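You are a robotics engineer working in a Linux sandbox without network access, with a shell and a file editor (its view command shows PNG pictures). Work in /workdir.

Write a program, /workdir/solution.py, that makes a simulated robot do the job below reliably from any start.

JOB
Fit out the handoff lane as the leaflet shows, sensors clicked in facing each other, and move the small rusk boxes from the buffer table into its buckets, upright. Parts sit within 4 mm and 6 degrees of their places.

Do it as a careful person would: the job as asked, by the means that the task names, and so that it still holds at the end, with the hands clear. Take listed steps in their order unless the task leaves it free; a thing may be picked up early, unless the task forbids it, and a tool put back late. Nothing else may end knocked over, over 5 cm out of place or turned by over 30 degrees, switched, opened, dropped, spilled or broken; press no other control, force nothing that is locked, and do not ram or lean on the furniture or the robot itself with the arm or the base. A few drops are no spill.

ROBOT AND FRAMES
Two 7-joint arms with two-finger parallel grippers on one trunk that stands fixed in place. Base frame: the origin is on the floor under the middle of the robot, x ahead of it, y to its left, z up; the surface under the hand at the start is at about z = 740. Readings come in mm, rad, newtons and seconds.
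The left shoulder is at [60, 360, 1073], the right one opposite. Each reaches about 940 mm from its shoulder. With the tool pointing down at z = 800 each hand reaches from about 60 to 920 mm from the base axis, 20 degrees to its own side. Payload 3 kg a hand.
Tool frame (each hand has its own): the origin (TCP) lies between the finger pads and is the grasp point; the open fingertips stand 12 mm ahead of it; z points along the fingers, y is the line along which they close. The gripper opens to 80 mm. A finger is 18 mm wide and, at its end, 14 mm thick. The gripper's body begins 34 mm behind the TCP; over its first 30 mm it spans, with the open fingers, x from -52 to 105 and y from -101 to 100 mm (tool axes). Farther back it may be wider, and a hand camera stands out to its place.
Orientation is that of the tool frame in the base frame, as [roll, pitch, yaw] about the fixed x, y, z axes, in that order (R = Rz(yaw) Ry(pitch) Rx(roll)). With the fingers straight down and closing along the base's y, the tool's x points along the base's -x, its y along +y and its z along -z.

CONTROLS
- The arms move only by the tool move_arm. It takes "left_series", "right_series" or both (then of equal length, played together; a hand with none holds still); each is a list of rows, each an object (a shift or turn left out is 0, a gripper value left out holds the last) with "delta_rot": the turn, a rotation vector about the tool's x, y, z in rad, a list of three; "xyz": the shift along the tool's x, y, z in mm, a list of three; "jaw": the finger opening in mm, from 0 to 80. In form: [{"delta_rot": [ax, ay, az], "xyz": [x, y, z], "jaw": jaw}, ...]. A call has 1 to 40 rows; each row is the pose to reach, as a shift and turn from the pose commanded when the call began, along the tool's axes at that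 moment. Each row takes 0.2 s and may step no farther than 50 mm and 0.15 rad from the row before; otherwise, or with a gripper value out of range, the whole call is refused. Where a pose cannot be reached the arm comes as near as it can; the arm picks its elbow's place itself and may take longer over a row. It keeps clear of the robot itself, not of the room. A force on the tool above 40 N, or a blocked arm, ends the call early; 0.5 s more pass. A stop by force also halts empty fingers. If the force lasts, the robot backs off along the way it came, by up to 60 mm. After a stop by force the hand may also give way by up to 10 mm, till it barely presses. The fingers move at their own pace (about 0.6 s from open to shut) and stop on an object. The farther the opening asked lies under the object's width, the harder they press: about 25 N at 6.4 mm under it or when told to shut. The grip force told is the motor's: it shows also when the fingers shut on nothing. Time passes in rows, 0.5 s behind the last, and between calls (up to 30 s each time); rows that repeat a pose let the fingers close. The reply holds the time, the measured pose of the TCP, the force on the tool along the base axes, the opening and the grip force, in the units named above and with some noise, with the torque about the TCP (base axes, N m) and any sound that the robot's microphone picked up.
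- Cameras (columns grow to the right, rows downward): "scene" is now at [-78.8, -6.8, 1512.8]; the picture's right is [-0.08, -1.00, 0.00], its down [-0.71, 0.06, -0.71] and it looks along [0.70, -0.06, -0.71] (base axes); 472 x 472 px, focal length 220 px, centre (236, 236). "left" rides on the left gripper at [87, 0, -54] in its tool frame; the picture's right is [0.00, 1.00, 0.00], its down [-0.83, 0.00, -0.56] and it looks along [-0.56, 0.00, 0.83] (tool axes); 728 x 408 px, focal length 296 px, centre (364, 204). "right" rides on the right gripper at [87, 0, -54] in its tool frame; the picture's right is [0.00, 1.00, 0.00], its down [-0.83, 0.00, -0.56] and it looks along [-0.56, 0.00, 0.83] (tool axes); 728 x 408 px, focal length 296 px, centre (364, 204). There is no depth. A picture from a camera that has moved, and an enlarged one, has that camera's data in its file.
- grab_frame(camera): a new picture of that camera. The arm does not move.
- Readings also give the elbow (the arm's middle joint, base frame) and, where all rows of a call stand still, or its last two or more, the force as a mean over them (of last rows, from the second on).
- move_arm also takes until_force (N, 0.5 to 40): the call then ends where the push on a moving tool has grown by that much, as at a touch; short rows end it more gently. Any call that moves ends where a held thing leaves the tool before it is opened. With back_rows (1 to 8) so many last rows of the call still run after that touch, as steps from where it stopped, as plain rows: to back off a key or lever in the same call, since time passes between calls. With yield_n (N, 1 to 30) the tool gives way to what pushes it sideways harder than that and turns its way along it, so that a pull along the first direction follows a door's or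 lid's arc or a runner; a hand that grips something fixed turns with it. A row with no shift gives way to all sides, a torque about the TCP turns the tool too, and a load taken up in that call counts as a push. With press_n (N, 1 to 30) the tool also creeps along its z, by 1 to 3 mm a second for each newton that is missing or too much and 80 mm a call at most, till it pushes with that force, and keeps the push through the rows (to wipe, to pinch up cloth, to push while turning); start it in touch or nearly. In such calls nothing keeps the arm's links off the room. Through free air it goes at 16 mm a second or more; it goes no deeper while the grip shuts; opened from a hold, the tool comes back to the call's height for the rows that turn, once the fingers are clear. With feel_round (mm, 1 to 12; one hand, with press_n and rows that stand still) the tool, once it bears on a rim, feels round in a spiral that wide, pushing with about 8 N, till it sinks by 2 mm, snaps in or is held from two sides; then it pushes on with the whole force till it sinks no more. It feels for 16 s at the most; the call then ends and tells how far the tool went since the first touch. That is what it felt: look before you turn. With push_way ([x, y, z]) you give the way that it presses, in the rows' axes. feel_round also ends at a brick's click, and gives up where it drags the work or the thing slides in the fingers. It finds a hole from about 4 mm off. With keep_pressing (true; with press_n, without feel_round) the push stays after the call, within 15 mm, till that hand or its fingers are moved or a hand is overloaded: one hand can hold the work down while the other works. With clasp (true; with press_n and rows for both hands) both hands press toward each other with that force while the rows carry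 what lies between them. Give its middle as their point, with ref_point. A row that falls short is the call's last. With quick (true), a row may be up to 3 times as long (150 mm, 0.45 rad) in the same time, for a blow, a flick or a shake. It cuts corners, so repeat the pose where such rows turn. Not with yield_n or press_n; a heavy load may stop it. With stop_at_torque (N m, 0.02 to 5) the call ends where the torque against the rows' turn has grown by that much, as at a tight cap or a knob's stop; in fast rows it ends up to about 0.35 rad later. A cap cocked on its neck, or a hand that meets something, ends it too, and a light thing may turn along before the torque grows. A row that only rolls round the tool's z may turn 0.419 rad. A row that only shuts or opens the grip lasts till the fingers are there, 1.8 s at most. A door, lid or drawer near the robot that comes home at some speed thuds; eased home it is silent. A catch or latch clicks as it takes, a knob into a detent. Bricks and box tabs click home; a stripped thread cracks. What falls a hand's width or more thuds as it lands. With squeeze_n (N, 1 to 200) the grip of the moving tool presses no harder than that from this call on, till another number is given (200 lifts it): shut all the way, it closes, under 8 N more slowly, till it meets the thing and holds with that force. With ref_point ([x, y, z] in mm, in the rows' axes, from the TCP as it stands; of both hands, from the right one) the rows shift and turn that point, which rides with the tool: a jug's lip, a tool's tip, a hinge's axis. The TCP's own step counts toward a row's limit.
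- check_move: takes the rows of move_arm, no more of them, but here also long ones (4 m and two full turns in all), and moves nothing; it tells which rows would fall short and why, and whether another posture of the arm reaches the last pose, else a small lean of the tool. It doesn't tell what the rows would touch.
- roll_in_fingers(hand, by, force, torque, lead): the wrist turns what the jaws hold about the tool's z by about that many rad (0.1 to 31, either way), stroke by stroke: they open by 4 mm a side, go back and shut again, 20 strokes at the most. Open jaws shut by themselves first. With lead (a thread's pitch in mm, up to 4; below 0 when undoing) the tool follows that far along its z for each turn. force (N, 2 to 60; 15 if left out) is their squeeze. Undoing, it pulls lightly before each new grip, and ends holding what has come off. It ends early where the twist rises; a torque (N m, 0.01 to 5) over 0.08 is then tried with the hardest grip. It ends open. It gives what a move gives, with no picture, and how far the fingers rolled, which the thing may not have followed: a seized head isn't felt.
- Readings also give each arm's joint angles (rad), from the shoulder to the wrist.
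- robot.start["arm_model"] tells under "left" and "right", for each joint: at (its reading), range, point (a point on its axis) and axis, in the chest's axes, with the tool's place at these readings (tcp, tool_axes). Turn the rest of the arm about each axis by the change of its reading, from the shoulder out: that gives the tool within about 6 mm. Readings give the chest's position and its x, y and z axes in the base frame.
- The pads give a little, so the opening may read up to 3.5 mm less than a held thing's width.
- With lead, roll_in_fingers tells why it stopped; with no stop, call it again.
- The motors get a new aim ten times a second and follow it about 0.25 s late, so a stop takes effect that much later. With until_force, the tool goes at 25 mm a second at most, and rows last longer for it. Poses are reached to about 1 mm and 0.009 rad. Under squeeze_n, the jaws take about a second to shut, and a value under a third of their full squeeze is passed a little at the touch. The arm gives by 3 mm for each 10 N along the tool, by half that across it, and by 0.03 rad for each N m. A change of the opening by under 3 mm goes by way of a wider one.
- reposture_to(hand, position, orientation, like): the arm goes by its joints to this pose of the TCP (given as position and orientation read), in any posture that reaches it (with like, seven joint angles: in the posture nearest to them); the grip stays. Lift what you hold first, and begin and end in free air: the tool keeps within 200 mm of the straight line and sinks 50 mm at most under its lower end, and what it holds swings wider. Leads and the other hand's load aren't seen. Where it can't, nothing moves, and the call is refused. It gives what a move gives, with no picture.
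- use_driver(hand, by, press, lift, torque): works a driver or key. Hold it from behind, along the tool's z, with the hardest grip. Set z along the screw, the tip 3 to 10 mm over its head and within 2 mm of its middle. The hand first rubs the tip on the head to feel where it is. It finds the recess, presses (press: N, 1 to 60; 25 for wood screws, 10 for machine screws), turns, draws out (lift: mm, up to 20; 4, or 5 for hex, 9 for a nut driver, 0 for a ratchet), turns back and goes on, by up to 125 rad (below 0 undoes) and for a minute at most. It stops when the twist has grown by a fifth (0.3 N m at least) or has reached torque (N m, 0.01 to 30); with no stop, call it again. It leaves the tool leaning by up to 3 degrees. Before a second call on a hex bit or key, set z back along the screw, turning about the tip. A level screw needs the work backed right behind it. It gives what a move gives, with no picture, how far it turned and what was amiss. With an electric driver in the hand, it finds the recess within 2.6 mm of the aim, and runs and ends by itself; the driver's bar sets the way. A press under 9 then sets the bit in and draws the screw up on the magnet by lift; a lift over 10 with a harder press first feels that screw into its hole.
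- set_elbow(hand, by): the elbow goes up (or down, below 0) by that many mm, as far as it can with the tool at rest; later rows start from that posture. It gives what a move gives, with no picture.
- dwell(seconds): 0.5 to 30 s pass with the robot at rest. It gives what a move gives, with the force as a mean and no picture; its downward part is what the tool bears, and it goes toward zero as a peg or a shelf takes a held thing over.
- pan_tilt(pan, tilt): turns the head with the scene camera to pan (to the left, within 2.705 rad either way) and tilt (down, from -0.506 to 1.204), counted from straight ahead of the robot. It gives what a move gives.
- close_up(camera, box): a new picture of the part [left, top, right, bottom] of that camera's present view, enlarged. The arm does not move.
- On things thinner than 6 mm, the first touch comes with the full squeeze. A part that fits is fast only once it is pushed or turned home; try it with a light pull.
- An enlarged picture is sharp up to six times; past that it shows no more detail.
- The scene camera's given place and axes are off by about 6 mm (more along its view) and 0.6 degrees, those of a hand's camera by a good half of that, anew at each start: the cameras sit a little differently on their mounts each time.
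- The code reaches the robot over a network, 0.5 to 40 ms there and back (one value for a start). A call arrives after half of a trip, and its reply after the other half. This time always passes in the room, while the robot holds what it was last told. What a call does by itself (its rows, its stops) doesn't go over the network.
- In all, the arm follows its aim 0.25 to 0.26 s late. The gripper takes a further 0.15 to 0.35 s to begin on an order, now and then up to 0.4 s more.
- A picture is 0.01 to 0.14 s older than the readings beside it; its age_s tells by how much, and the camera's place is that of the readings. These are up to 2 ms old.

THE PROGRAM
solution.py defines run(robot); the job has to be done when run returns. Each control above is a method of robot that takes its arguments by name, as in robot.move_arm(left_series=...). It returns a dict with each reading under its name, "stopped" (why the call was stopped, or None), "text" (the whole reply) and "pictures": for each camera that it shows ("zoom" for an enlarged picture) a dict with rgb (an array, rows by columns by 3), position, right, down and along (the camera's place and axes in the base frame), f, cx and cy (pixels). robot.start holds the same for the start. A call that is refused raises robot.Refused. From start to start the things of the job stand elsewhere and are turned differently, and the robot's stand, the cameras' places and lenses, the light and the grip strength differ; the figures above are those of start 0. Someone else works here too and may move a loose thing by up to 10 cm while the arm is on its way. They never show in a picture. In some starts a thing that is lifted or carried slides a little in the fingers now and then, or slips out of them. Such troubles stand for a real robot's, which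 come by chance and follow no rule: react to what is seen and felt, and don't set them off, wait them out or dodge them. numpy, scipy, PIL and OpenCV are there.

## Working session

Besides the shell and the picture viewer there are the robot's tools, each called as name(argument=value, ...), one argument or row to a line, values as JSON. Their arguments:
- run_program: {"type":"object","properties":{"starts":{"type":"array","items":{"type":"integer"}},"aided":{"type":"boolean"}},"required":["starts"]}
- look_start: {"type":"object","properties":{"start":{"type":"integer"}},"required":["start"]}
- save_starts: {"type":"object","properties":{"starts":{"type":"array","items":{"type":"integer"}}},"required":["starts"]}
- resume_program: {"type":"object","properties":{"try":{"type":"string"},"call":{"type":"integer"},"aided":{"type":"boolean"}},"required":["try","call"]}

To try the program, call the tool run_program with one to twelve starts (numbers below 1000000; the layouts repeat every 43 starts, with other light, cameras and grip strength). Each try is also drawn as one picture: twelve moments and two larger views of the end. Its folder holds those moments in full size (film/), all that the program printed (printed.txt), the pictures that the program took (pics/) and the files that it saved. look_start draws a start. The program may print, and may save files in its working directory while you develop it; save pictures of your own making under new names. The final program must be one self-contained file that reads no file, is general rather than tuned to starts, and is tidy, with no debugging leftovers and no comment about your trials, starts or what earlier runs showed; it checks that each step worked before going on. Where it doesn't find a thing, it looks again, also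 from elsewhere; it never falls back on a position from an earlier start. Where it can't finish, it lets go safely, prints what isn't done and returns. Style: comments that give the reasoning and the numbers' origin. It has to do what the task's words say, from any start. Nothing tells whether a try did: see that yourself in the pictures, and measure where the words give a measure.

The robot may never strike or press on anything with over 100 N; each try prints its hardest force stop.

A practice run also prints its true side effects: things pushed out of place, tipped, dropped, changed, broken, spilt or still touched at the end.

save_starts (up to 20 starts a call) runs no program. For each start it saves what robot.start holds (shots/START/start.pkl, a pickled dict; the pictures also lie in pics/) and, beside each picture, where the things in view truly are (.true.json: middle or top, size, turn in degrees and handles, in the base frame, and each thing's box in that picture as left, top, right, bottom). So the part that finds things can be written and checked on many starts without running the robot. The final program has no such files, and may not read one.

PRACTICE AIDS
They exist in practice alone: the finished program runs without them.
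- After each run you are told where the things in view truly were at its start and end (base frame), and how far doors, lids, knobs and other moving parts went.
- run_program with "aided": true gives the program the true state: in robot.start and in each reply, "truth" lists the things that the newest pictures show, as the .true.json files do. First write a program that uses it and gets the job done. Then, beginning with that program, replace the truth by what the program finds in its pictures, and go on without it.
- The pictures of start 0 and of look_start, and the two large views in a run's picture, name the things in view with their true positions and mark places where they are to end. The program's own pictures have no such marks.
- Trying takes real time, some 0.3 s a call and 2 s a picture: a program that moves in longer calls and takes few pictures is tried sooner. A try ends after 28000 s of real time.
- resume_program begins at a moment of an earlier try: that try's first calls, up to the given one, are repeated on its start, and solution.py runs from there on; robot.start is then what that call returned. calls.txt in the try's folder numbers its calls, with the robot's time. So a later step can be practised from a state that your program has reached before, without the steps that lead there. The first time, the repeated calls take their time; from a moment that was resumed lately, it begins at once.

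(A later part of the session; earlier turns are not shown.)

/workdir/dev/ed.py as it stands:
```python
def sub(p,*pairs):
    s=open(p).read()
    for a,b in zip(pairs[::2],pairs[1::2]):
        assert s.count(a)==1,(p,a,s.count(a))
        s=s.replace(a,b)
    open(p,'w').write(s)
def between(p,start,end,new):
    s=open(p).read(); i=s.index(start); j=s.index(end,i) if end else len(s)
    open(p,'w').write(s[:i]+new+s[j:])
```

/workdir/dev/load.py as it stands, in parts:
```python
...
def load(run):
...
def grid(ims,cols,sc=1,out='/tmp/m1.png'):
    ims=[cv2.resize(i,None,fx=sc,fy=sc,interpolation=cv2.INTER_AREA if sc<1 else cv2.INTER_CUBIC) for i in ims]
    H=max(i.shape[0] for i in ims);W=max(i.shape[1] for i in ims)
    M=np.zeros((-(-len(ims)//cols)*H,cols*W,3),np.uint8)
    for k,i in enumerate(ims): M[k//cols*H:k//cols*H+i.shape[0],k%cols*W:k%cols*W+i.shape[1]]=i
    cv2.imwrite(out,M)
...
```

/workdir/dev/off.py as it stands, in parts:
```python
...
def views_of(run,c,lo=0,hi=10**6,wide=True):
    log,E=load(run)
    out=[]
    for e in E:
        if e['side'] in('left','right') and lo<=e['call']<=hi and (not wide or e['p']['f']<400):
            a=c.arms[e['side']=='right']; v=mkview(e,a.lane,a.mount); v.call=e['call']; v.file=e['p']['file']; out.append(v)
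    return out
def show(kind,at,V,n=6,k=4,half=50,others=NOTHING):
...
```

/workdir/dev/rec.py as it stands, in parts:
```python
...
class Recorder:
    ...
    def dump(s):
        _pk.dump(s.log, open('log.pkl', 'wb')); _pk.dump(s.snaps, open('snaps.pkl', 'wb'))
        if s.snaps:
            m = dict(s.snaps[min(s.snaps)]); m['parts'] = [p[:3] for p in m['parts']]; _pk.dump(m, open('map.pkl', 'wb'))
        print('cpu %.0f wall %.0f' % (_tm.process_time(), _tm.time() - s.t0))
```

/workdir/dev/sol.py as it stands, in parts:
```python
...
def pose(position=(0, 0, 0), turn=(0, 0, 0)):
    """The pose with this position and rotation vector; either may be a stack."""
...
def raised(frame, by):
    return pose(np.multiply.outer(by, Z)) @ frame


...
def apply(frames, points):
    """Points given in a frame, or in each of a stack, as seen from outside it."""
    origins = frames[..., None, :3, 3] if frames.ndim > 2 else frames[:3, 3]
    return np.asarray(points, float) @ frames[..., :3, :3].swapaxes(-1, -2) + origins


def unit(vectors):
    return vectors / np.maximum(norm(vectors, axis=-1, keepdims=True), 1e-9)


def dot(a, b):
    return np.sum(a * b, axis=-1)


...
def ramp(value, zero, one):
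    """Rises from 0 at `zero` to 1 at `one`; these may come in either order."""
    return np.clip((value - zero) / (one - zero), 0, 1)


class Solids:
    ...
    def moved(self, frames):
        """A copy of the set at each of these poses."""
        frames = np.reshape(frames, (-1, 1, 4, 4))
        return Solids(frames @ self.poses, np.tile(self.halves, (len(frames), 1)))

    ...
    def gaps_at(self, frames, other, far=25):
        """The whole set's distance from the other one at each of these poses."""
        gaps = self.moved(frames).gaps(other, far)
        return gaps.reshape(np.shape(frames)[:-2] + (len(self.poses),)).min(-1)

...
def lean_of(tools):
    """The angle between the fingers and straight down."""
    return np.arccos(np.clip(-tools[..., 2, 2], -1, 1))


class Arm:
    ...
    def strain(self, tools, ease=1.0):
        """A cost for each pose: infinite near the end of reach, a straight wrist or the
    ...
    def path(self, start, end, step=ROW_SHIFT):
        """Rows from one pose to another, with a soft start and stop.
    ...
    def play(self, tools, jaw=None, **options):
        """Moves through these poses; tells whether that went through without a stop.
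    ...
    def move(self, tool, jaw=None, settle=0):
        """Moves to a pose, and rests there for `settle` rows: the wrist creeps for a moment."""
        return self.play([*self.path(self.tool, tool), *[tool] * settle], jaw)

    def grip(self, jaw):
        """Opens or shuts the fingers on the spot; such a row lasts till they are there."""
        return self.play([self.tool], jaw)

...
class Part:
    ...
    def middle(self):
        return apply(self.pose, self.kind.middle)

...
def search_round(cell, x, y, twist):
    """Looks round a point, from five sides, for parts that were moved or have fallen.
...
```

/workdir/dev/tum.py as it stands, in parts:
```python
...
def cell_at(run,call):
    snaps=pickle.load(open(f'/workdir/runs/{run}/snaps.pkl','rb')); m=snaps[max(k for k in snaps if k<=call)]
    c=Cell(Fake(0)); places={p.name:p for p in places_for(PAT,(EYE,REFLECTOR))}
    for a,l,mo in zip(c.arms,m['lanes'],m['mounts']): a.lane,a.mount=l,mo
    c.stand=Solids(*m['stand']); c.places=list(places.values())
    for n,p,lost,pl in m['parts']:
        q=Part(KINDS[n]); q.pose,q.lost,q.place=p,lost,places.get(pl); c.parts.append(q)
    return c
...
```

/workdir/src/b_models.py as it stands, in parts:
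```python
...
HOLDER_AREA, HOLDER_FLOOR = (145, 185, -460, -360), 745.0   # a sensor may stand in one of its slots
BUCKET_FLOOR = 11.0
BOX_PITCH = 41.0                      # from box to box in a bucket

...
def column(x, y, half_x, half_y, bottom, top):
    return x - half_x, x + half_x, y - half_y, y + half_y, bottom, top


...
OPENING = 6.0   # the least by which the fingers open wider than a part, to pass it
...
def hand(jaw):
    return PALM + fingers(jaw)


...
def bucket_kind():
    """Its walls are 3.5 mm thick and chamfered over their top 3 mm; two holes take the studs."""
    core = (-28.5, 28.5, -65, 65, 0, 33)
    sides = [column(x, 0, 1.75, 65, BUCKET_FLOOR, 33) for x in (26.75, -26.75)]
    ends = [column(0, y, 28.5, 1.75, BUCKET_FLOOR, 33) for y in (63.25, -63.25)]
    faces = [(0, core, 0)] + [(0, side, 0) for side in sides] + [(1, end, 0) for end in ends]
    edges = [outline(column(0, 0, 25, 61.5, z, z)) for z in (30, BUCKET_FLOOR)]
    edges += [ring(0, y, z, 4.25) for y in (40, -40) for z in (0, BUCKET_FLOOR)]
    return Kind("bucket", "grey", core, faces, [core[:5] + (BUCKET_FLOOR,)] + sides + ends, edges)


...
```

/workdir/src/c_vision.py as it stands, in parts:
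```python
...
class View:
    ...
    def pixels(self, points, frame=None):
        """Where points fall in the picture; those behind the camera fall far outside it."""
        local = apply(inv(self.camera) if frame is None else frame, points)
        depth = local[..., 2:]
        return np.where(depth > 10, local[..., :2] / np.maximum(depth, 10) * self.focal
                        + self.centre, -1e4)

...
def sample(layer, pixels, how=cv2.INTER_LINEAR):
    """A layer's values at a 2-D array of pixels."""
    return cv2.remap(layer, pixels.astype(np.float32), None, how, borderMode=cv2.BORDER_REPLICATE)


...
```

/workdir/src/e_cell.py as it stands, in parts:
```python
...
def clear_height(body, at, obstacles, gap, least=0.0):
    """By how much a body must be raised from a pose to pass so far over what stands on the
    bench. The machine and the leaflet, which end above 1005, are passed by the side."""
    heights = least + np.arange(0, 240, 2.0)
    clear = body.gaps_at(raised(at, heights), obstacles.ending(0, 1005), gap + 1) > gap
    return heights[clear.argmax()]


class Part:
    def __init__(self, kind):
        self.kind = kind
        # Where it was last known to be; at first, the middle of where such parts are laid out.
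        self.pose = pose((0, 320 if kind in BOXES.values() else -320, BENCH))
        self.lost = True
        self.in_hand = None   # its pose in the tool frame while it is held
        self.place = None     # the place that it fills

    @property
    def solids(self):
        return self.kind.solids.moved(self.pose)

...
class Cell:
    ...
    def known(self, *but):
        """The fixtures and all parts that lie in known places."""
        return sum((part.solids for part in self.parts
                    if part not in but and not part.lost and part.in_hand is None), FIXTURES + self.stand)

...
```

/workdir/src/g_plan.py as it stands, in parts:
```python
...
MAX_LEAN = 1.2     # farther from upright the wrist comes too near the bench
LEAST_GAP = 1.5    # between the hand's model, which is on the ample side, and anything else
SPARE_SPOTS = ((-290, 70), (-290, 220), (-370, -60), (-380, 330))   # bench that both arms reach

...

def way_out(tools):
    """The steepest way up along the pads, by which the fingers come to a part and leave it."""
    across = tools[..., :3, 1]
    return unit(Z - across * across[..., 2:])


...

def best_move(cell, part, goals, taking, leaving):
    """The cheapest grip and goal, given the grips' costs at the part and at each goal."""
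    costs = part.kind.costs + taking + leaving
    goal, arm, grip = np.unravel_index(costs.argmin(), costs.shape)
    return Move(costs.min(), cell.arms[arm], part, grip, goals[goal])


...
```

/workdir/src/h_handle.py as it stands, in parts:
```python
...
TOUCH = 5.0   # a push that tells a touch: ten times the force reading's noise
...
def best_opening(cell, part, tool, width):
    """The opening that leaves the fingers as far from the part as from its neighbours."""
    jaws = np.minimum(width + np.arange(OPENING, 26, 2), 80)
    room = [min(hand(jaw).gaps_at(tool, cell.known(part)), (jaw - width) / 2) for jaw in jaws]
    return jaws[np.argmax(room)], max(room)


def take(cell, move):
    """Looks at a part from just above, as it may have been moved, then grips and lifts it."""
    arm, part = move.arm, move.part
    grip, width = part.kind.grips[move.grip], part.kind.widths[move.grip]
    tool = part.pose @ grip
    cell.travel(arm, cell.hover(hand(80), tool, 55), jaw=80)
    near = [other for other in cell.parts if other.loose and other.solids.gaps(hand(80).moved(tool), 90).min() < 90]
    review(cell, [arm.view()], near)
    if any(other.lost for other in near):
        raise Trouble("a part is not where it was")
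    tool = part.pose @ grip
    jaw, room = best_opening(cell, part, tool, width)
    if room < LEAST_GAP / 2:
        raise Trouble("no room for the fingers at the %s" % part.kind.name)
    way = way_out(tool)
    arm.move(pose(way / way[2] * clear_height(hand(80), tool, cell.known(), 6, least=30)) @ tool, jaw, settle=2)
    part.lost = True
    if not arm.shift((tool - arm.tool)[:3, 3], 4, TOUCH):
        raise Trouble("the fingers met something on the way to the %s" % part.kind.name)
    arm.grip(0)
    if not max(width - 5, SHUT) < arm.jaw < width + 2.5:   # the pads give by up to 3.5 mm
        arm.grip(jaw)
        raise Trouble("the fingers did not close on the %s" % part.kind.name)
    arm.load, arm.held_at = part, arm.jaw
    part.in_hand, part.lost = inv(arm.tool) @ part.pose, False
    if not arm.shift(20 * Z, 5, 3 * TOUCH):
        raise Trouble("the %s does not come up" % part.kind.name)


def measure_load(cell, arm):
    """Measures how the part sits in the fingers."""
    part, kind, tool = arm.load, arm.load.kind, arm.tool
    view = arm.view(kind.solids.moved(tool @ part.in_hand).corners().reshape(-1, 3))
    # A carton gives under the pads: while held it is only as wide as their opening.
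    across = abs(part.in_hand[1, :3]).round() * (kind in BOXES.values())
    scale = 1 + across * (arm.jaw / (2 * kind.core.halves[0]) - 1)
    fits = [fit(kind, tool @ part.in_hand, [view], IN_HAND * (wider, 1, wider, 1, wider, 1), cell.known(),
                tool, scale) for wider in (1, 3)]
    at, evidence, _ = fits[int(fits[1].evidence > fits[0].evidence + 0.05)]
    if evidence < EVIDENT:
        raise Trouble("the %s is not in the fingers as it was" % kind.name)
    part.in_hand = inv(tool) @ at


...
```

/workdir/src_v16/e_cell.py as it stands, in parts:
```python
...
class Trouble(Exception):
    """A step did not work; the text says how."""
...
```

```bash
cd /workdir && cat dev/rec.py dev/x4.py dev/chaos.py dev/tum.py dev/t3.py dev/build.py dev/ed.py dev/show.py dev/txt.py; cat dev/base.py | head -50; nproc
```

```text
import pickle as _pk, time as _tm, traceback as _tb, base64 as _b64, zlib as _zl
np.set_printoptions(suppress=True, precision=2, floatmode="fixed", sign=" ", linewidth=200)
_SNAP = _pk.loads(_zl.decompress(_b64.b64decode(_SNAP))) if _SNAP else None
_KINDS = {k.name: k for k in [BUCKET, RAIL, EYE, REFLECTOR, *BOXES.values()]}
class Recorder:
    def __init__(s, robot):
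        s.r = robot; s.start = dict(robot.start); s.Refused = robot.Refused; s.snaps = {}; s.first = 0; s.t0 = _tm.time()
        if _SNAP:
            s.start = {**_SNAP['start'], **s.start, 'pictures': {k: dict(p, rgb=np.zeros((408, 728, 3))) for k, p in _SNAP['start']['pictures'].items()}}
            s.first = _SNAP['call']
        s.log = [('start', {}, s.strip(s.start))] + [('skipped', {}, {'pictures': {}})] * s.first
    def strip(s, o):
        o = dict(o); o['pictures'] = {k: {a: b for a, b in p.items() if a != 'rgb'} for k, p in o.get('pictures', {}).items()}
        return o
    def __getattr__(s, name):
        def call(**kw):
            try: o = getattr(s.r, name)(**kw)
            except s.r.Refused as e:
                print('REFUSED', name, e); raise
            s.log.append((name, kw, s.strip(o))); s.log[-1][2]['wall'] = _tm.time() - s.t0; return o
        return call
    def note(s, **kw): s.log[-1][2].setdefault('note', {}).update(kw)
    def snap(s, cell):
        s.snaps[len(s.log) - 1] = dict(lanes=[a.lane for a in cell.arms], mounts=[a.mount for a in cell.arms], stand=(cell.stand.poses, cell.stand.halves),
            parts=[(p.kind.name, p.pose, p.lost, p.place and p.place.name) for p in cell.parts], parked=[a in cell.parked for a in cell.arms])
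    def restore(s, c):
        m = _SNAP
        pat = [[BOXES[{'y': 'yellow', 'r': 'red', 'b': 'blue'}[q]] for q in r] for r in 'yby rrb ybr bry'.split()]
        places = places_for(pat, (EYE, REFLECTOR))
        for a, l, mo, pk in zip(c.arms, m['lanes'], m['mounts'], m['parked']):
            a.lane, a.mount = l, mo
            if pk: c.parked.add(a)
        c.stand = Solids(*m['stand'])
        for n, p, lost, pl in m['parts']:
            q = Part(_KINDS[n]); q.pose, q.lost = p, lost; q.place = {x.name: x for x in places}.get(pl); c.parts.append(q)
        return places
    def dump(s):
        _pk.dump(s.log, open('log.pkl', 'wb')); _pk.dump(s.snaps, open('snaps.pkl', 'wb'))
        if s.snaps:
            m = dict(s.snaps[min(s.snaps)]); m['parts'] = [p[:3] for p in m['parts']]; _pk.dump(m, open('map.pkl', 'wb'))
        print('cpu %.0f wall %.0f' % (_tm.process_time(), _tm.time() - s.t0))
_R = None; _ALL = [False]
def _wrap(name, show):
    f = globals()[name]
    def g(*a, **k):
        r = f(*a, **k); show(r, *a, **k); return r
    globals()[name] = g
def _n(): return '[%d]' % (len(_R.log) - 1)
def _plan(m, cell, place):
    g = m.part.kind.grips[m.grip]; _R.snap(cell)
    print(_n(), '==', place.name, m.arm.side, m.part.kind.name, 'from', m.part.pose[:3, 3].round(), 'to', m.goal[:3, 3].round(), 'cost %.1f w %.0f lean %.0f' % (m.cost, m.part.kind.widths[m.grip], np.degrees(lean_of(m.part.pose @ g))), g[:3, 3].round())
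_wrap('plan', _plan)
def _fit(r, kind, guess, views, spread, others, pivot=None, scale=1.0):
    if len(views) == 1 or _ALL[0]:
        P = pose(apply(guess, kind.middle)) if pivot is None else pivot
        d = inv(P) @ r[0] @ inv(guess) @ P
        print('    ', _n(), 'fit', 'hand' if pivot is not None else '    ', kind.name, 'ev %.2f' % r[1], d[:3, 3], turn_of(d) * 1e3)
        _R.note(**{'fit%d' % len(_R.log[-1][2].get('note', {})): (kind.name, guess, r[0], r[1], views[0].camera)})
_wrap('fit', _fit)
_play = Arm.play
def _playp(s, tools, jaw=None, **o):
    ok = _play(s, tools, jaw, **o)
    txt = [l[:200] for l in s.readings['text'].split('\n') if not l.startswith(('left_', 'right_', 'left joints', 'right joints', 'time', 'chest', 'head'))]; txt = [l.replace('the force on the tool changed by as much as was asked; the commanded pose now lies on the row\'s line, as far along as the tool got', 'touch') for l in txt]
    if o or txt or not ok or jaw == 0:
        print('    ', _n(), {k: v for k, v in o.items() if k != 'push_way'}, 'err', s.tool[:3, 3] - tools[-1][:3, 3], 'F', s.force.round(1), 'jaw', s.jaw, txt or '', 'z %.1f' % (s.tool @ s.load.in_hand)[2, 3] if s.load else '')
    return ok
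Arm.play = _playp
_trim = Arm.trim
def _trimp(s, tool, point):
    n = len(_R.log); _trim(s, tool, point)
    print('    ', _n(), 'trim', len(_R.log) - n, apply(s.tool, point) - apply(tool, point), turn_of(s.tool @ inv(tool)) * 1e3)
Arm.trim = _trimp
_run, _prepare, _review, _search = run, prepare, review, search_round
def prepare(cell):
    places = _R.restore(cell) if _SNAP else _prepare(cell)
    _R.snap(cell); print(_n(), 'prepared; lane', cell.left.lane[:2, 3], 'lost', [p.kind.name for p in cell.parts if p.lost]); _R.cell = cell
    return places
def review(cell, views, parts):
    was = [p for p in parts if not p.lost]; _review(cell, views, parts)
    for p in was:
        if p.lost: print('    ', _n(), 'review lost', p.kind.name, p.middle.round())
def search_round(cell, x, y, twist):
    lost = [p for p in cell.parts if p.lost]; _R.snap(cell)
    print(_n(), '?? search', round(x), round(y), [p.kind.name for p in lost]); _search(cell, x, y, twist); _R.snap(cell)
    for p in cell.parts:
        if p in lost or p.lost: print('   ', _n(), '??', p.kind.name, 'LOST' if p.lost else 'at %s up %s' % (p.middle.round(), p.pose[:3, 2]))
def _ex(r, cell, p): print('    ', _n(), 'examined', p.kind.name, 'LOST' if p.lost else '', p.middle.round(), p.pose[:3, 2])
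_wrap('examine', _ex)
def run(robot):
    global _R
    robot = _R = Recorder(robot)
    try:
        _run(robot)
    except Exception:
        _tb.print_exc()
    robot.dump()

_steer, _play2 = Cell.steer, Arm.play
_RNG = np.random.default_rng(); _CH = {'on': False}
_P = dict(bucket=0.35, rail=0.5, eye=0.6, reflector=0.6)
def _steerc(s, arm, goal, jaw=None):
    _CH['on'] = False
    if arm.load and not getattr(arm.load, 'dropped', 0) and norm((goal - arm.tool)[:2, 3]) > 60 and _RNG.random() < _P.get(arm.load.kind.name, 0.25):
        arm.load.dropped = 1; _CH['on'] = True
    _steer(s, arm, goal, jaw); _CH['on'] = False
def _playc(s, tools, jaw=None, **o):
    if not (_CH['on'] and s.load and norm((tools[-1] - s.tool)[:2, 3]) > 50): return _play2(s, tools, jaw, **o)
    _CH['on'] = False
    k = _RNG.integers(max(1, len(tools) - 3)); start = s.tool
    steps = inv(start) @ np.array(tools[:min(40, k + 4)])
    rows = [{"xyz": q[:3, 3].tolist(), "delta_rot": turn_of(q).tolist()} for q in steps]
    rows[min(k, len(rows) - 1)]['jaw'] = min(80, s.held_at + 14)
    print(_n(), 'CHAOS drop', s.load.kind.name, tools[k][:3, 3].round())
    s.readings.update(s.robot.move_arm(**{s.side + "_series": rows}))
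    s.readings.update(s.robot.move_arm(**{s.side + "_series": [{'jaw': 0}]}))
    return _play2(s, [s.tool], jaw, **o)
Cell.steer, Arm.play = _steerc, _playc
from off import *
def cell_at(run,call):
    snaps=pickle.load(open(f'/workdir/runs/{run}/snaps.pkl','rb')); m=snaps[max(k for k in snaps if k<=call)]
    c=Cell(Fake(0)); places={p.name:p for p in places_for(PAT,(EYE,REFLECTOR))}
    for a,l,mo in zip(c.arms,m['lanes'],m['mounts']): a.lane,a.mount=l,mo
    c.stand=Solids(*m['stand']); c.places=list(places.values())
    for n,p,lost,pl in m['parts']:
        q=Part(KINDS[n]); q.pose,q.lost,q.place=p,lost,places.get(pl); c.parts.append(q)
    return c
if __name__=='__main__':
  ims=[]
  for run,call,lo,hi in [('016_start1',175,176,182),('016_start8',232,233,238),('016_start8',92,93,101),('016_start0',442,443,448),('016_start0',133,134,140),('016_start0',167,168,174),('016_start4',80,48,55)]:
    c=cell_at(run,call); V=views_of(run,c,lo,hi); t0=time.time(); known=c.known()
    ed=strange_edges(V,known); print(run,call,len(V),len(ed),'%.1f'%(time.time()-t0))
    for p in c.parts:
        if p.lost:
            t0=time.time(); gs=tumbled(p.kind,V,ed,known); t1=time.time()
            F=[[fit(p.kind,g@f,V,(1.5,1.5,1.5,.03,.03,.03),known) for f in p.kind.flips] for g in gs]; fits=[max(f,key=lambda f:f[2]) for f in F]; print('   flips',[('%.2f %.0f'%f[1:]) for f in F[0]])
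            print('  ',p.kind.name,'%.1f %.1f'%(t1-t0,time.time()-t1),[('%.2f %.0f'%(e,w),apply(a,p.kind.middle).round().tolist()) for a,e,w in fits])
            a=max(fits,key=lambda f:f[2])[0]; print('    up',a[:3,2])
            row=show(p.kind,a,V,n=3,k=2,half=100); ims+=row+[np.zeros_like(row[0])]*(3-len(row))
  grid(ims,6,0.6)
from tum import *
import itertools, sol
class A:
    def __init__(s,V): s.V=itertools.cycle(V)
    def view(s,*a): return next(s.V)
for run,call,lo,hi in [('016_start1',175,176,188),('016_start8',232,233,244),('016_start0',442,443,448)]:
    c=cell_at(run,call); V=views_of(run,c,lo,hi); a=A(V); c.look=lambda *x,**k:a; t0=time.time()
    lost=[p for p in c.parts if p.lost]; search_round(c,*lost[0].middle[:2],0)
    print(run,[(p.kind.name,p.lost,p.middle,p.pose[:3,2]) for p in c.parts if p in lost or p.lost],time.time()-t0)
    place=next(p for p in c.places if not is_filled(c,p))
    for k in range(4):
        m=plan(c,place); print('   ',place.name,m.cost,m.arm.side,m.part.middle,m.goal[:3,3],m.goal[:3,2],np.degrees(lean_of(np.array([m.part.pose,m.goal])@m.part.kind.grips[m.grip])))
        m.part.pose=m.goal
        if place.holds(m.goal): break
for st in (0,1,4,8):
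    run='016_start%d'%st; c=cell_at(run,90); old=list(c.parts); V=views_of(run,c,48,55); V+=views_of(run,c,56,80)[-3:] if st==4 else views_of(run,c,60,66)
    a=A(V); c.look=lambda *x,**k:a; c.parts=[Part(p.kind) for p in old]; sol.examine=lambda *a:None; t0=time.time()
    map_parts(c); print(run,[p.kind.name for p in c.parts if p.lost],time.time()-t0)
"""build.py [--resume run call] [tail files...] : src/*.py (+ dev tails) -> solution.py"""
import sys,glob,pickle,base64,zlib
txt=''.join(open(f).read() for f in sorted(glob.glob('/workdir/src/*.py')))
open('/workdir/dev/sol.py','w').write(txt)
args=sys.argv[1:]; snap=None
if args[:1]==['--resume']:
    run,call=args[1],int(args[2]); args=args[3:]
    snaps=pickle.load(open(f'/workdir/runs/{run}/snaps.pkl','rb'))
    k=max(c for c in snaps if c<=call); print('snapshot of call',k)
    snap=dict(snaps[k]); snap['start']=pickle.load(open(f'/workdir/runs/{run}/log.pkl','rb'))[0][2]; snap['call']=call
if args: txt+='\n\n_SNAP=%r\n'%(base64.b64encode(zlib.compress(pickle.dumps(snap))).decode() if snap else None)
for t in args: txt+='\n\n'+open(t).read()
open('/workdir/solution.py','w').write(txt)
def sub(p,*pairs):
    s=open(p).read()
    for a,b in zip(pairs[::2],pairs[1::2]):
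        assert s.count(a)==1,(p,a,s.count(a))
        s=s.replace(a,b)
    open(p,'w').write(s)
def between(p,start,end,new):
    s=open(p).read(); i=s.index(start); j=s.index(end,i) if end else len(s)
    open(p,'w').write(s[:i]+new+s[j:])
"""show.py run cols scale call... : pictures of those calls (or a-b ranges), turned upright"""
from load import *
run,cols,sc=sys.argv[1],int(sys.argv[2]),float(sys.argv[3])
calls=[]
for a in sys.argv[4:]:
    calls+=list(range(int(a.split('-')[0]),int(a.split('-')[1])+1)) if '-' in a else [int(a)]
log,E=load(run); ims=[]
for e in E:
    if e['call'] in calls:
        im=cv2.imread(e['p']['file'])[::-1,::-1].copy(); cv2.putText(im,str(e['call']),(5,20),0,0.7,(0,255,255),2); ims.append(im)
grid(ims,cols,sc)
import pickle,sys
L=pickle.load(open(f'runs/{sys.argv[1]}/log.pkl','rb'))
for i in range(int(sys.argv[2]),int(sys.argv[3])+1):
    n,kw,o=L[i]
    side='left' if 'left_series' in kw else 'right'
    t=[l for l in o.get('text','').split('\n') if not l.startswith(('left','right','chest','head'))]
    print(i,n,{k:(len(v) if isinstance(v,list) else v) for k,v in kw.items()}, o.get(side+'_position'),o.get(side+'_grip_width'),o.get(side+'_grasp_force'),o.get('stopped'),t)
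import numpy as np, cv2, pickle
from scipy.spatial.transform import Rotation as Rot
def Rz(a): return Rot.from_euler('z',a).as_matrix()
def Ry(a): return Rot.from_euler('y',a).as_matrix()
DOWN=np.diag([-1.,1,-1])
def down(yaw=0,pitch=0): return Rz(yaw)@DOWN@Ry(pitch)
class Bot:
    def __init__(s,robot):
        s.r=robot; s.last=robot.start; s.cmd={}; s.n=0
        for h in('left','right'): s.sync(h)
    def pose(s,h):
        return np.array(s.last[h+'_position'],float),Rot.from_euler('xyz',s.last[h+'_orientation']).as_matrix()
    def sync(s,h): s.cmd[h]=s.pose(h)
    def go(s,h,p,R=None,jaw=None,step=45,hold=0,**kw):
        p0,R0=s.cmd[h]
        if R is None:R=R0
        p=np.array(p,float)
        d=R0.T@(p-p0); rv=Rot.from_matrix(R0.T@R).as_rotvec()
        n=int(max(1,np.ceil(np.linalg.norm(d)/step),np.ceil(np.linalg.norm(rv)/0.14)))
        rows=[dict(xyz=list(d*(i+1)/n),delta_rot=list(rv*(i+1)/n)) for i in range(n)]
        rows+=[dict(rows[-1]) for _ in range(hold)]
        if jaw is not None: rows[0]['jaw']=jaw
        s.last=s.r.move_arm(**{h+'_series':rows},**kw)
        s.cmd[h]=(p,R)
        if s.last['stopped']: print('stopped',s.last['stopped']); s.sync(h)
        e=np.linalg.norm(s.pose(h)[0]-p)
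        if e>3: print('short',e,[l for l in s.last['text'].split('\n') if 'reach' in l]); s.sync(h)
        return s.last
    def cam(s,h,pos,yaw=0,pitch=0.5934):
        R=down(yaw,pitch); return s.go(h,np.array(pos)-R@np.array([87,0,-54.]),R)
    def snap(s,c,name,box=None):
        o=s.r.grab_frame(camera=c) if box is None else s.r.close_up(camera=c,box=box)
        p=o['pictures'][c if box is None else 'zoom']
        pickle.dump(p,open(name+'.pkl','wb')); cv2.imwrite(name+'.png',p['rgb'][...,::-1]); return p
def box(p,c,w):
    d=np.array(c)-p['position']; z=d@p['along']
    u=p['cx']+p['f']*(d@p['right'])/z; v=p['cy']+p['f']*(d@p['down'])/z
    H,W=p['rgb'].shape[:2]; h=w*H/W
    if not(0<u<W and 0<v<H): return None
    l=np.clip(u-w/2,0,W-w); t=np.clip(v-h/2,0,H-h)
    return [int(l),int(t),int(l+w),int(t+h)]
def S(b,h,name,bx=None):
    o=b.r.grab_frame(camera=h) if bx is None else b.r.close_up(camera=h,box=bx)
    p=dict(o['pictures'][h if bx is None else 'zoom'])
    p['reading']={k:v for k,v in b.last.items() if k not in('pictures','truth')}
    p['cmd']=b.cmd.get(h)
    pickle.dump(p,open(name+'.pkl','wb')); cv2.imwrite(name+'.png',p['rgb'][...,::-1]); return p
2
```

```bash
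cd /workdir && cat dev/off.py dev/load.py | head -100; python - <<'E'
import sys; sys.path.insert(0,'dev')
from ed import *
sub('src/c_vision.py','''    """A layer's values at a 2-D array of pixels."""
    return cv2.remap(layer, pixels.astype(np.float32), None, how, borderMode=cv2.BORDER_REPLICATE)
''','''    """A layer's values at a 2-D array of pixels; OpenCV takes under 32767 rows at a time."""
    return np.concatenate([
        cv2.remap(layer, rows.astype(np.float32), None, how, borderMode=cv2.BORDER_REPLICATE)
        for rows in np.array_split(pixels, len(pixels) // 32000 + 1)])
''')
E
python dev/build.py
cat > dev/t5.py <<'E'
from tum import *
import itertools, sol
class A:
    def __init__(s,V): s.V=itertools.cycle(V)
    def view(s,*a): return next(s.V)
ims=[]
for st in map(int,sys.argv[1:]):
    run='017_start%d'%st
    log,E=load(run); last=[e['call'] for e in E][-5:]
    c=cell_at(run,last[-1]); V=views_of(run,c,last[0],last[-1]); a=A(V); c.look=lambda *x,**k:a; t0=time.time()
    lost=[p for p in c.parts if p.lost]; search_round(c,*lost[0].middle[:2],0)
    print(run,last,[(p.kind.name,p.lost,p.middle.round(),p.pose[:3,2]) for p in c.parts if p in lost or p.lost],'%.0f'%(time.time()-t0))
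    row=show(lost[0].kind,lost[0].pose,V,n=3,k=2,half=100); ims+=row+[np.zeros((400,400,3),np.uint8)]*(3-len(row))
    pickle.dump([(p.kind.name,p.pose,p.lost,p.place and p.place.name) for p in c.parts],open(f'dev/case_{run}.pkl','wb'))
grid(ims,6,0.6)
E
cd dev && timeout 550 python t5.py 0 2 3 4 5 6 7 8 9 10 11
```

```text
import sys; sys.path.insert(0,'/workdir/dev')
from load import *
class Fake:
    def __init__(s,st): s.start=pickle.load(open(f'/workdir/shots/{st}/start.pkl','rb'))
KINDS={k.name:k for k in [BUCKET,RAIL,EYE,REFLECTOR,*BOXES.values()]}
PAT=[[BOXES[{'y':'yellow','r':'red','b':'blue'}[c]] for c in r] for r in 'yby rrb ybr bry'.split()]
def cell_of(run):
    m=pickle.load(open(glob.glob(f'/workdir/runs/{run}/map.pkl')[0],'rb')); st=int(run.split('start')[1])
    c=Cell(Fake(st if st<12 else 0))
    for a,l,mo in zip(c.arms,m['lanes'],m['mounts']): a.lane,a.mount=l,mo
    c.stand=Solids(*m['stand'])
    for n,p,lost in m['parts']:
        q=Part(KINDS[n]); q.pose,q.lost=p,lost; c.parts.append(q)
    return c
def simulate(c,verbose=True):
    out=[]
    for place in places_for(PAT,(EYE,REFLECTOR)):
        for k in range(5):
            t0=time.time()
            try: m=plan(c,place)
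            except Trouble as e: print('  !!',place.name,e); break
            g=m.part.kind.grips[m.grip]; a,b=m.part.pose@g,m.goal@g; w=m.part.kind.widths[m.grip]
            gp=[hand(w+OPENING).gaps_at(t,c.known(m.part)) for t in (a,b)]
            direct=norm(m.goal[:2,3]-place.pose[:2,3])<1
            if verbose or not direct or m.cost>7: print('  %-20s %s %-10s cost %.1f w %2.0f at'%(place.name,m.arm.side[0],'' if direct else 'STAGE '+m.part.kind.name,m.cost,w),g[:3,3].round(),'lean %.0f head %.0f>%.0f gaps %.1f %.1f fall %.0f  %.1fs'%(np.degrees(lean_of(a)),np.degrees(m.arm.coordinates(a)[3]),np.degrees(m.arm.coordinates(b)[3]),*gp,0,time.time()-t0))
            m.part.pose=m.goal
            if direct: m.part.pose=place.pose; m.part.place=place; break
if __name__=='__main__':
    for r in sys.argv[2:]:
        c=cell_of(r); print(r,c.left.lane[:2,3].round()); simulate(c,int(sys.argv[1]))
def views_of(run,c,lo=0,hi=10**6,wide=True):
    log,E=load(run)
    out=[]
    for e in E:
        if e['side'] in('left','right') and lo<=e['call']<=hi and (not wide or e['p']['f']<400):
            a=c.arms[e['side']=='right']; v=mkview(e,a.lane,a.mount); v.call=e['call']; v.file=e['p']['file']; out.append(v)
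    return out
def show(kind,at,V,n=6,k=4,half=50,others=NOTHING):
    ims=[]
    for v in V:
        u=v.pixels(apply(at,kind.middle)[None])[0]
        if v.inside(u,10):
            pts=apply(at,kind.edges[:,0]); pts=pts[v.shows(pts,kind.solids.moved(at)+others)]
            im=cv2.copyMakeBorder(draw(v,pts,k=k,r=1),*[half*k]*4,0); a,b=(u*k).astype(int); ims.append(im[b:b+2*half*k,a:a+2*half*k])
    return ims[:n]
import sys,time,pickle,glob,json,os; sys.path.insert(0,'/workdir/dev')
from sol import *
np.set_printoptions(suppress=True,precision=2,linewidth=200)
def load(run):
    d=glob.glob(f'/workdir/runs/{run}')[0]; log=pickle.load(open(d+'/log.pkl','rb'))
    files=[f for f in sorted(glob.glob(d+'/pics/*.png'),key=lambda f:int(os.path.basename(f).split('_')[0])) if '/000_' not in f]
    k=max(0,len(files)-sum(len(o['pictures']) for _,_,o in log[1:])); last=log[0][2]; out=[]
    for i,(name,kw,o) in enumerate(log[1:],1):
        if 'left_position' in o: last=o
        for cam,p in o['pictures'].items():
            p=dict(p); p['file']=files[k] if k<len(files) else None; k+=1
            out.append(dict(p=p,side=kw.get('camera'),reading=last,note=o.get('note',{}),call=i))
    return log,out
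def tool_of(r,side): return pose(r[side+'_position'],Rotation.from_euler('xyz',r[side+'_orientation']).as_rotvec())
def mkview(e,lane,mount=CAMERA):
    p=e['p']
    if 'rgb' not in p: p['rgb']=cv2.imread(p['file'])[...,::-1].copy()
    tool=inv(lane)@tool_of(e['reading'],e['side'])
    v=View(p,tool@mount,fingers(e['reading'][e['side']+'_grip_width']).moved(tool)); v.tool=tool; return v
def draw(v,pts,col=(0,255,0),im=None,k=1,r=1):
    if im is None: im=cv2.resize(v.rgb[...,::-1].astype(np.uint8),None,fx=k,fy=k,interpolation=cv2.INTER_CUBIC)
    for u in (v.pixels(pts)+0.5)*k-0.5:
        if np.all(abs(u)<5000): cv2.circle(im,(int(u[0]*16),int(u[1]*16)),int(16*r),col,-1,cv2.LINE_AA,4)
    return im
def grid(ims,cols,sc=1,out='/tmp/m1.png'):
    ims=[cv2.resize(i,None,fx=sc,fy=sc,interpolation=cv2.INTER_AREA if sc<1 else cv2.INTER_CUBIC) for i in ims]
    H=max(i.shape[0] for i in ims);W=max(i.shape[1] for i in ims)
    M=np.zeros((-(-len(ims)//cols)*H,cols*W,3),np.uint8)
    for k,i in enumerate(ims): M[k//cols*H:k//cols*H+i.shape[0],k%cols*W:k%cols*W+i.shape[1]]=i
    cv2.imwrite(out,M)
def truth(start):
    out={}
    for f in glob.glob(f'/workdir/shots/{start}/pics/*.true.json'):
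        for t in json.load(open(f))['things']: out[tuple(t['centre'])]=t
    return list(out.values())
def calib(E):
    e=E[0]; lane=e['note']['lane']; v=mkview(e,lane)
    c=[rectangles([v],(x-40,x+40,y-40,y+40),SOCKET_Z,(17,10.8),'black',1,3) for x,y in SOCKETS]
    a,b=c[0][0][1][:3,3],c[1][0][1][:3,3]
    lane=lane@pose((a+b)/2,Z*np.arctan2(b[0]-a[0],a[1]-b[1]))@pose((-SOCKET_X,0,-SOCKET_Z))
    V=[mkview(e,lane) for e in E if e['note'].get('tag') in('lane','cal','calz')]
    def ff(views): return lambda x:[inv(v.tool@CAMERA@pose(x[4:7],x[7:10]))@pose(x[:3],Z*x[3]) for v in views]
    x=np.zeros(10)
    for k,sp in enumerate((1,0.3,0.1)):
        use=[v for v in V if v.focal<400 or k>0]
        for v,F in zip(use,ff(use)(x)): v.camera=inv(F)
        ed=[LANE_EDGES[v.shows(LANE_EDGES[:,0],FIXTURES)] for v in use]
        keep=[i for i,q in enumerate(ed) if len(q)>5]; use=[use[i] for i in keep]; ed=[ed[i] for i in keep]
        x,ag=align(use,ed,ff(use),x,sp*np.array([4,4,0.3,0.02,4,4,5,.008,.008,.008]))
    return lane@pose(x[:3],Z*x[3]),CAMERA@pose(x[4:7],x[7:10])
017_start0 [104, 109, 113, 117, 119] [('bucket', np.False_, array([ 175., -255.,  756.]), array([-0.02,  0.  ,  1.  ]))] 13Traceback (most recent call last):
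  File "/workdir/dev/t5.py", line 14, in <module>
    pickle.dump([(p.kind.name,p.pose,p.lost,p.place and p.place.name) for p in c.parts],open(f'dev/case_{run}.pkl','wb'))
                                                                                        ~~~~^^^^^^^^^^^^^^^^^^^^^^^^^^^^
FileNotFoundError: [Errno 2] No such file or directory: 'dev/case_017_start0.pkl'
```

```bash
cd /workdir/dev && sed -i "s#f'dev/case_#f'/workdir/dev/case_#" t5.py && timeout 570 python t5.py 0 2 3 4 5 6 7 8 9 10 11
```

```text
017_start0 [104, 109, 113, 117, 119] [('bucket', np.False_, array([ 175., -255.,  756.]), array([-0.02,  0.  ,  1.  ]))] 13
017_start2 [126, 128, 130, 132, 134] [('bucket', np.False_, array([-42., -93., 801.]), array([ 0.01, -0.18,  0.98]))] 32
017_start3 [83, 85, 87, 89, 91] [('bucket', np.False_, array([-335.,  -91.,  757.]), array([-0.01, -0.01,  1.  ]))] 17
017_start4 [104, 106, 108, 110, 112] [('bucket', np.False_, array([ -18., -140.,  781.]), array([ 0.01, -0.37,  0.93]))] 16
017_start5 [82, 84, 86, 88, 91] [('bucket', np.False_, array([ -22., -203.,  765.]), array([ 0.12, -0.3 ,  0.95]))] 15
017_start6 [342, 344, 346, 348, 350] [('blue box', np.False_, array([ 48., -14., 836.]), array([0.51, 0.  , 0.86]))] 22
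017_start7 [119, 121, 123, 125, 128] [('bucket', np.False_, array([-123., -246.,  756.]), array([-0.,  0.,  1.]))] 12
017_start8 [69, 71, 73, 75, 77] [('reflector', np.False_, array([ 103., -394.,  749.]), array([-0.99,  0.11,  0.1 ]))] 16
017_start9 [163, 165, 167, 169, 171] [('rail', np.False_, array([ -65., -199.,  750.]), array([0., 0., 1.]))] 14
017_start10 [72, 74, 76, 78, 80] [('yellow box', np.False_, array([140., 196., 817.]), array([-0.02,  0.01,  1.  ]))] 25
017_start11 [165, 167, 169, 171, 173] [('rail', np.False_, array([ -29., -278.,  749.]), array([0.01, 0.02, 1.  ]))] 12
```

View /tmp/m1.png

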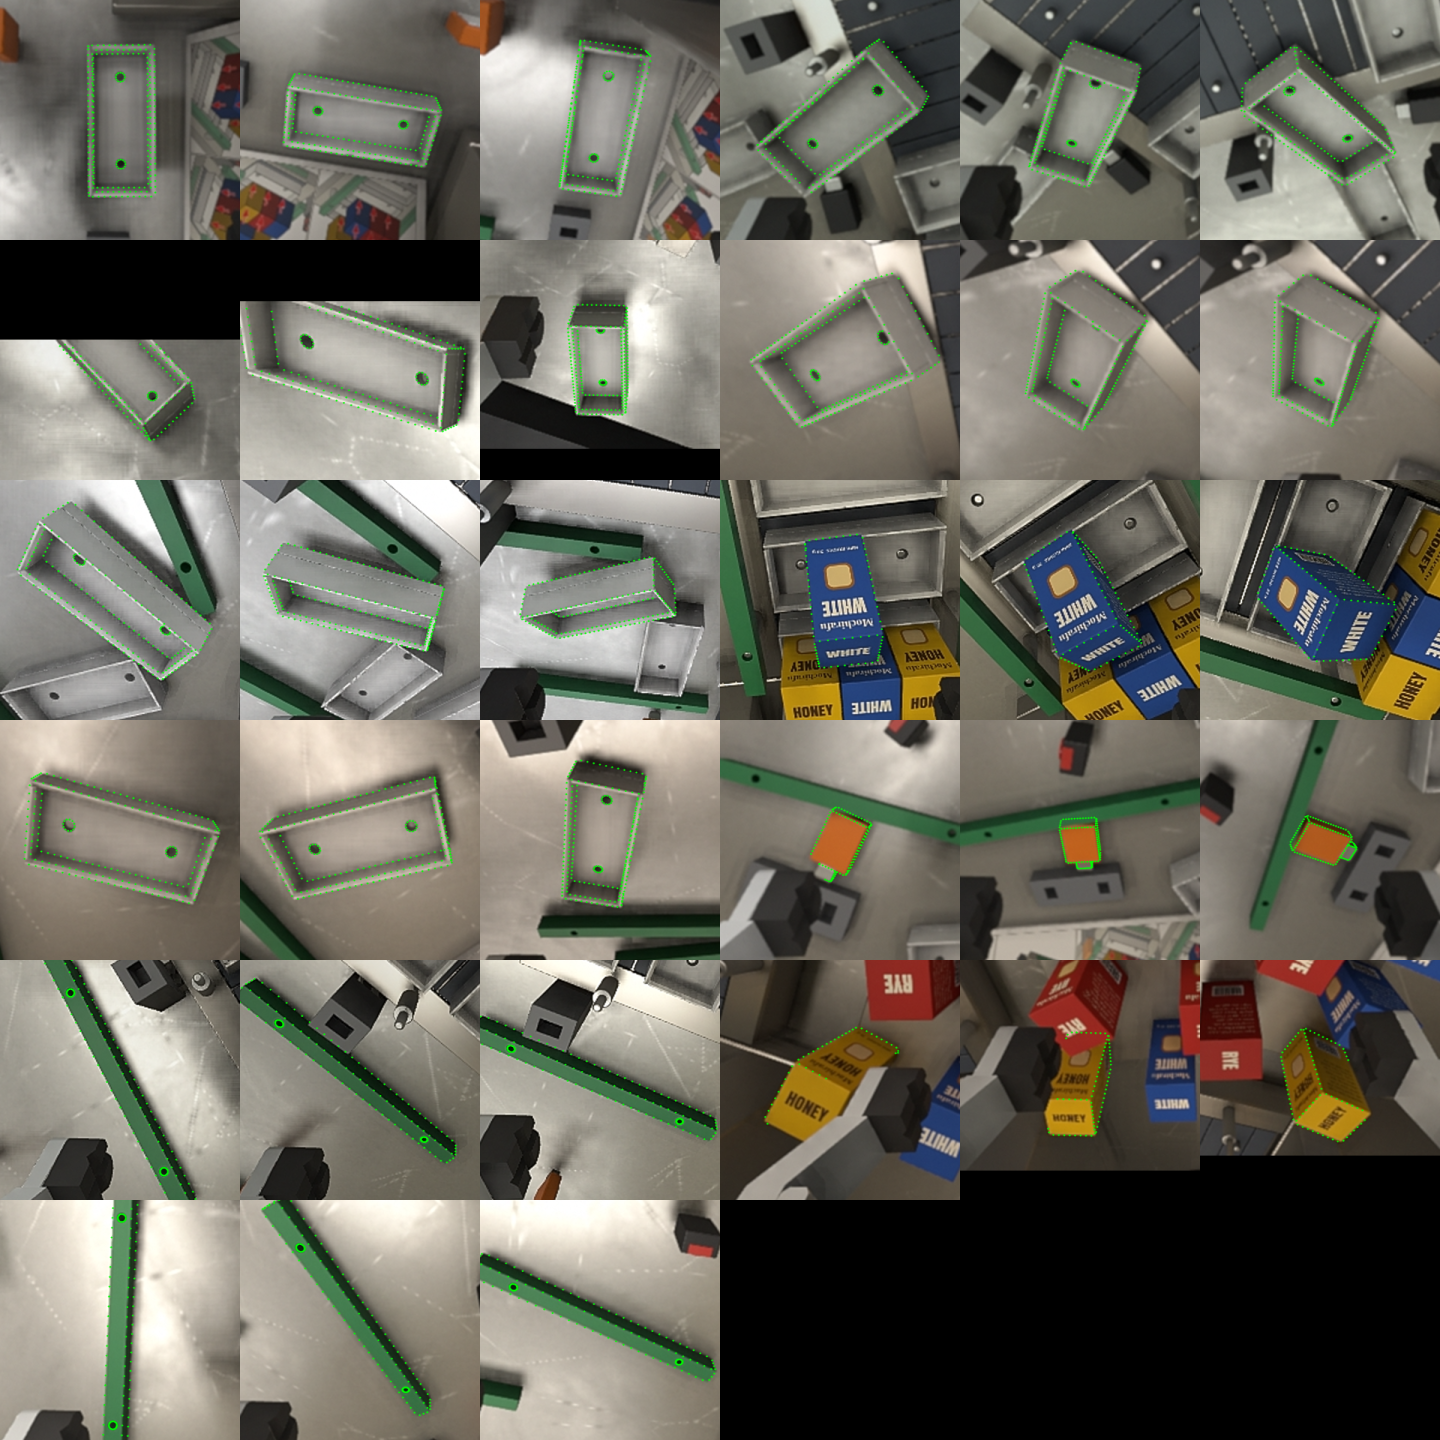

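```bash
cd /workdir && python - <<'E'
import sys; sys.path.insert(0,'dev')
from ed import *
between('src/g_plan.py','def way_out(tools):','def best_move(','''def way_out(at, tools, widths):
    """The way by which the fingers come to a part at this pose and leave it: the steepest one
    along the pads, but from a bucket's wall through the bucket's mouth."""
    ways = np.where(np.expand_dims(widths, -1) < 2 * WALL, at[..., :3, 2], Z)
    across = tools[..., :3, 1]
    return unit(ways - across * dot(ways, across)[..., None])


def tool_costs(arms, at, grips, widths, obstacles):
    """What speaks against each arm (rows) taking or leaving a part with each grip.

    Little on the bench overhangs, so the way straight up from a free pose is free as well.
    """
    tools = at @ grips
    leans, ways = lean_of(tools), way_out(at, tools, widths)
    costs = np.full((len(arms), len(tools)), np.inf)
    some = (leans < MAX_LEAN) & (abs(tools[:, 2, 1]) < 0.7)
    costs[:, some] = [arm.strain(tools[some]) + (leans[some] / 0.7) ** 2 for arm in arms]
    for width in np.unique(widths):
        some = (widths == width) & np.isfinite(costs).any(0)
        body = hand(width + OPENING)
        gaps = body.gaps_at(tools[some], obstacles, 12)
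        slanted = (ways[some, 2] < 0.999) & (gaps > LEAST_GAP)
        for back in np.linspace(15, WAY_OUT, 3):
            backed = pose(back * ways[some][slanted]) @ tools[some][slanted]
            gaps[slanted] = np.minimum(gaps[slanted], body.gaps_at(backed, obstacles, 12))
        costs[:, some] += np.where(gaps > LEAST_GAP, 3 * ramp(gaps, 12, LEAST_GAP) ** 2, np.inf)
    return costs


def grip_costs(cell, part, at, wanted=slice(None)):
    """The costs of the wanted grips for each arm, with the part at this pose."""
    kind = part.kind
    costs = np.full((len(cell.arms), len(kind.grips)), np.inf)
    costs[:, wanted] = tool_costs(cell.arms, at, kind.grips[wanted], kind.widths[wanted],
                                  cell.known(part))
    return costs


def taking_costs(cell, part, wanted=slice(None)):
    """The costs of taking a part where it lies. One that lies under another has to wait, and
    grips like those that have failed on it cost more."""
    costs = grip_costs(cell, part, part.pose, wanted)
    lifted = part.kind.solids.moved(raised(part.pose, np.array([12, 25, 50])))
    for other in cell.parts:
        if other.loose and other is not part and lifted.gaps(other.solids, 1).min() < -4:
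            costs += np.inf
    palms = apply(part.pose @ part.kind.grips, [-50 * Z])[:, 0]
    for tool in part.failures:
        costs += 2 * ramp(norm(palms - apply(tool, -50 * Z), axis=1), 40, 0)
    return costs


''')
sub('src/g_plan.py','SPARE_SPOTS =','WAY_OUT = 45.0     # so far back the fingers are clear of the deepest grip\nSPARE_SPOTS =')
sub('src/b_models.py','BUCKET_FLOOR = 11.0\n','BUCKET_FLOOR, WALL = 11.0, 3.5        # the thickness of a bucket\'s floor and walls\n',
'''    """Its walls are 3.5 mm thick and chamfered over their top 3 mm; two holes take the studs."""''','''    """Its walls are chamfered over their top 3 mm; two holes take the studs."""''',
'column(x, 0, 1.75, 65,','column(x, 0, WALL / 2, 65,','column(0, y, 28.5, 1.75,','column(0, y, 28.5, WALL / 2,')
sub('src/e_cell.py','''        self.place = None     # the place that it fills
''','''        self.place = None     # the place that it fills
        self.failures = []    # tool poses from which it could not be taken
''')
between('src/h_handle.py','    tool = part.pose @ grip\n    jaw, room','def measure_load','''    tool = part.pose @ grip
    part.failures.append(tool)   # until it has come up
    jaw, room = best_opening(cell, part, tool, width)
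    if room < LEAST_GAP / 2:
        raise Trouble("no room for the fingers at the %s" % part.kind.name)
    entry = pose(WAY_OUT * way_out(part.pose, tool, width)) @ tool
    above = raised(entry, clear_height(hand(80), entry, cell.known(), 6))
    arm.move(above, jaw, settle=2)
    part.lost = True
    arrived = arm.play([*line_of(arm.tool, (entry - above)[:3, 3], 4)[:-1],
                        *line_of(pose((entry - above)[:3, 3]) @ arm.tool, (tool - entry + above - arm.tool)[:3, 3], 4)], until_force=TOUCH)
''')
E
sed -n 1,60p src/h_handle.py
```

```text
# ------------------------------------------------------------------ taking and setting

TOUCH = 5.0   # a push that tells a touch: ten times the force reading's noise
GIVE = 0.5    # mm by which arm and pads together give for each newton
# How far a part may have slid in the fingers, in the tool frame; the pads keep it from
# shifting across them and from turning about any other axis than their own.
IN_HAND = np.array([3.0, 0.7, 3.0, 0.015, 0.08, 0.015])
# Where a part is tried again after it met a rim: by the play of a box between two others.
RETRIES = 1.5 * np.array([0 * X, Y, -Y, X, -X])


def best_opening(cell, part, tool, width):
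    """The opening that leaves the fingers as far from the part as from its neighbours."""
    jaws = np.minimum(width + np.arange(OPENING, 26, 2), 80)
    room = [min(hand(jaw).gaps_at(tool, cell.known(part)), (jaw - width) / 2) for jaw in jaws]
    return jaws[np.argmax(room)], max(room)


def take(cell, move):
    """Looks at a part from just above, as it may have been moved, then grips and lifts it."""
    arm, part = move.arm, move.part
    grip, width = part.kind.grips[move.grip], part.kind.widths[move.grip]
    tool = part.pose @ grip
    cell.travel(arm, cell.hover(hand(80), tool, 55), jaw=80)
    near = [other for other in cell.parts if other.loose and other.solids.gaps(hand(80).moved(tool), 90).min() < 90]
    review(cell, [arm.view()], near)
    if any(other.lost for other in near):
        raise Trouble("a part is not where it was")
    tool = part.pose @ grip
    part.failures.append(tool)   # until it has come up
    jaw, room = best_opening(cell, part, tool, width)
    if room < LEAST_GAP / 2:
        raise Trouble("no room for the fingers at the %s" % part.kind.name)
    entry = pose(WAY_OUT * way_out(part.pose, tool, width)) @ tool
    above = raised(entry, clear_height(hand(80), entry, cell.known(), 6))
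    arm.move(above, jaw, settle=2)
    part.lost = True
    arrived = arm.play([*line_of(arm.tool, (entry - above)[:3, 3], 4)[:-1],
                        *line_of(pose((entry - above)[:3, 3]) @ arm.tool, (tool - entry + above - arm.tool)[:3, 3], 4)], until_force=TOUCH)
def measure_load(cell, arm):
    """Measures how the part sits in the fingers."""
    part, kind, tool = arm.load, arm.load.kind, arm.tool
    view = arm.view(kind.solids.moved(tool @ part.in_hand).corners().reshape(-1, 3))
    # A carton gives under the pads: while held it is only as wide as their opening.
    across = abs(part.in_hand[1, :3]).round() * (kind in BOXES.values())
    scale = 1 + across * (arm.jaw / (2 * kind.core.halves[0]) - 1)
    fits = [fit(kind, tool @ part.in_hand, [view], IN_HAND * (wider, 1, wider, 1, wider, 1), cell.known(),
                tool, scale) for wider in (1, 3)]
    at, evidence, _ = fits[int(fits[1].evidence > fits[0].evidence + 0.05)]
    if evidence < EVIDENT:
        raise Trouble("the %s is not in the fingers as it was" % kind.name)
    part.in_hand = inv(tool) @ at


def height_over(arm, goal):
    return (arm.tool @ arm.load.in_hand)[2, 3] - goal[2, 3]
```

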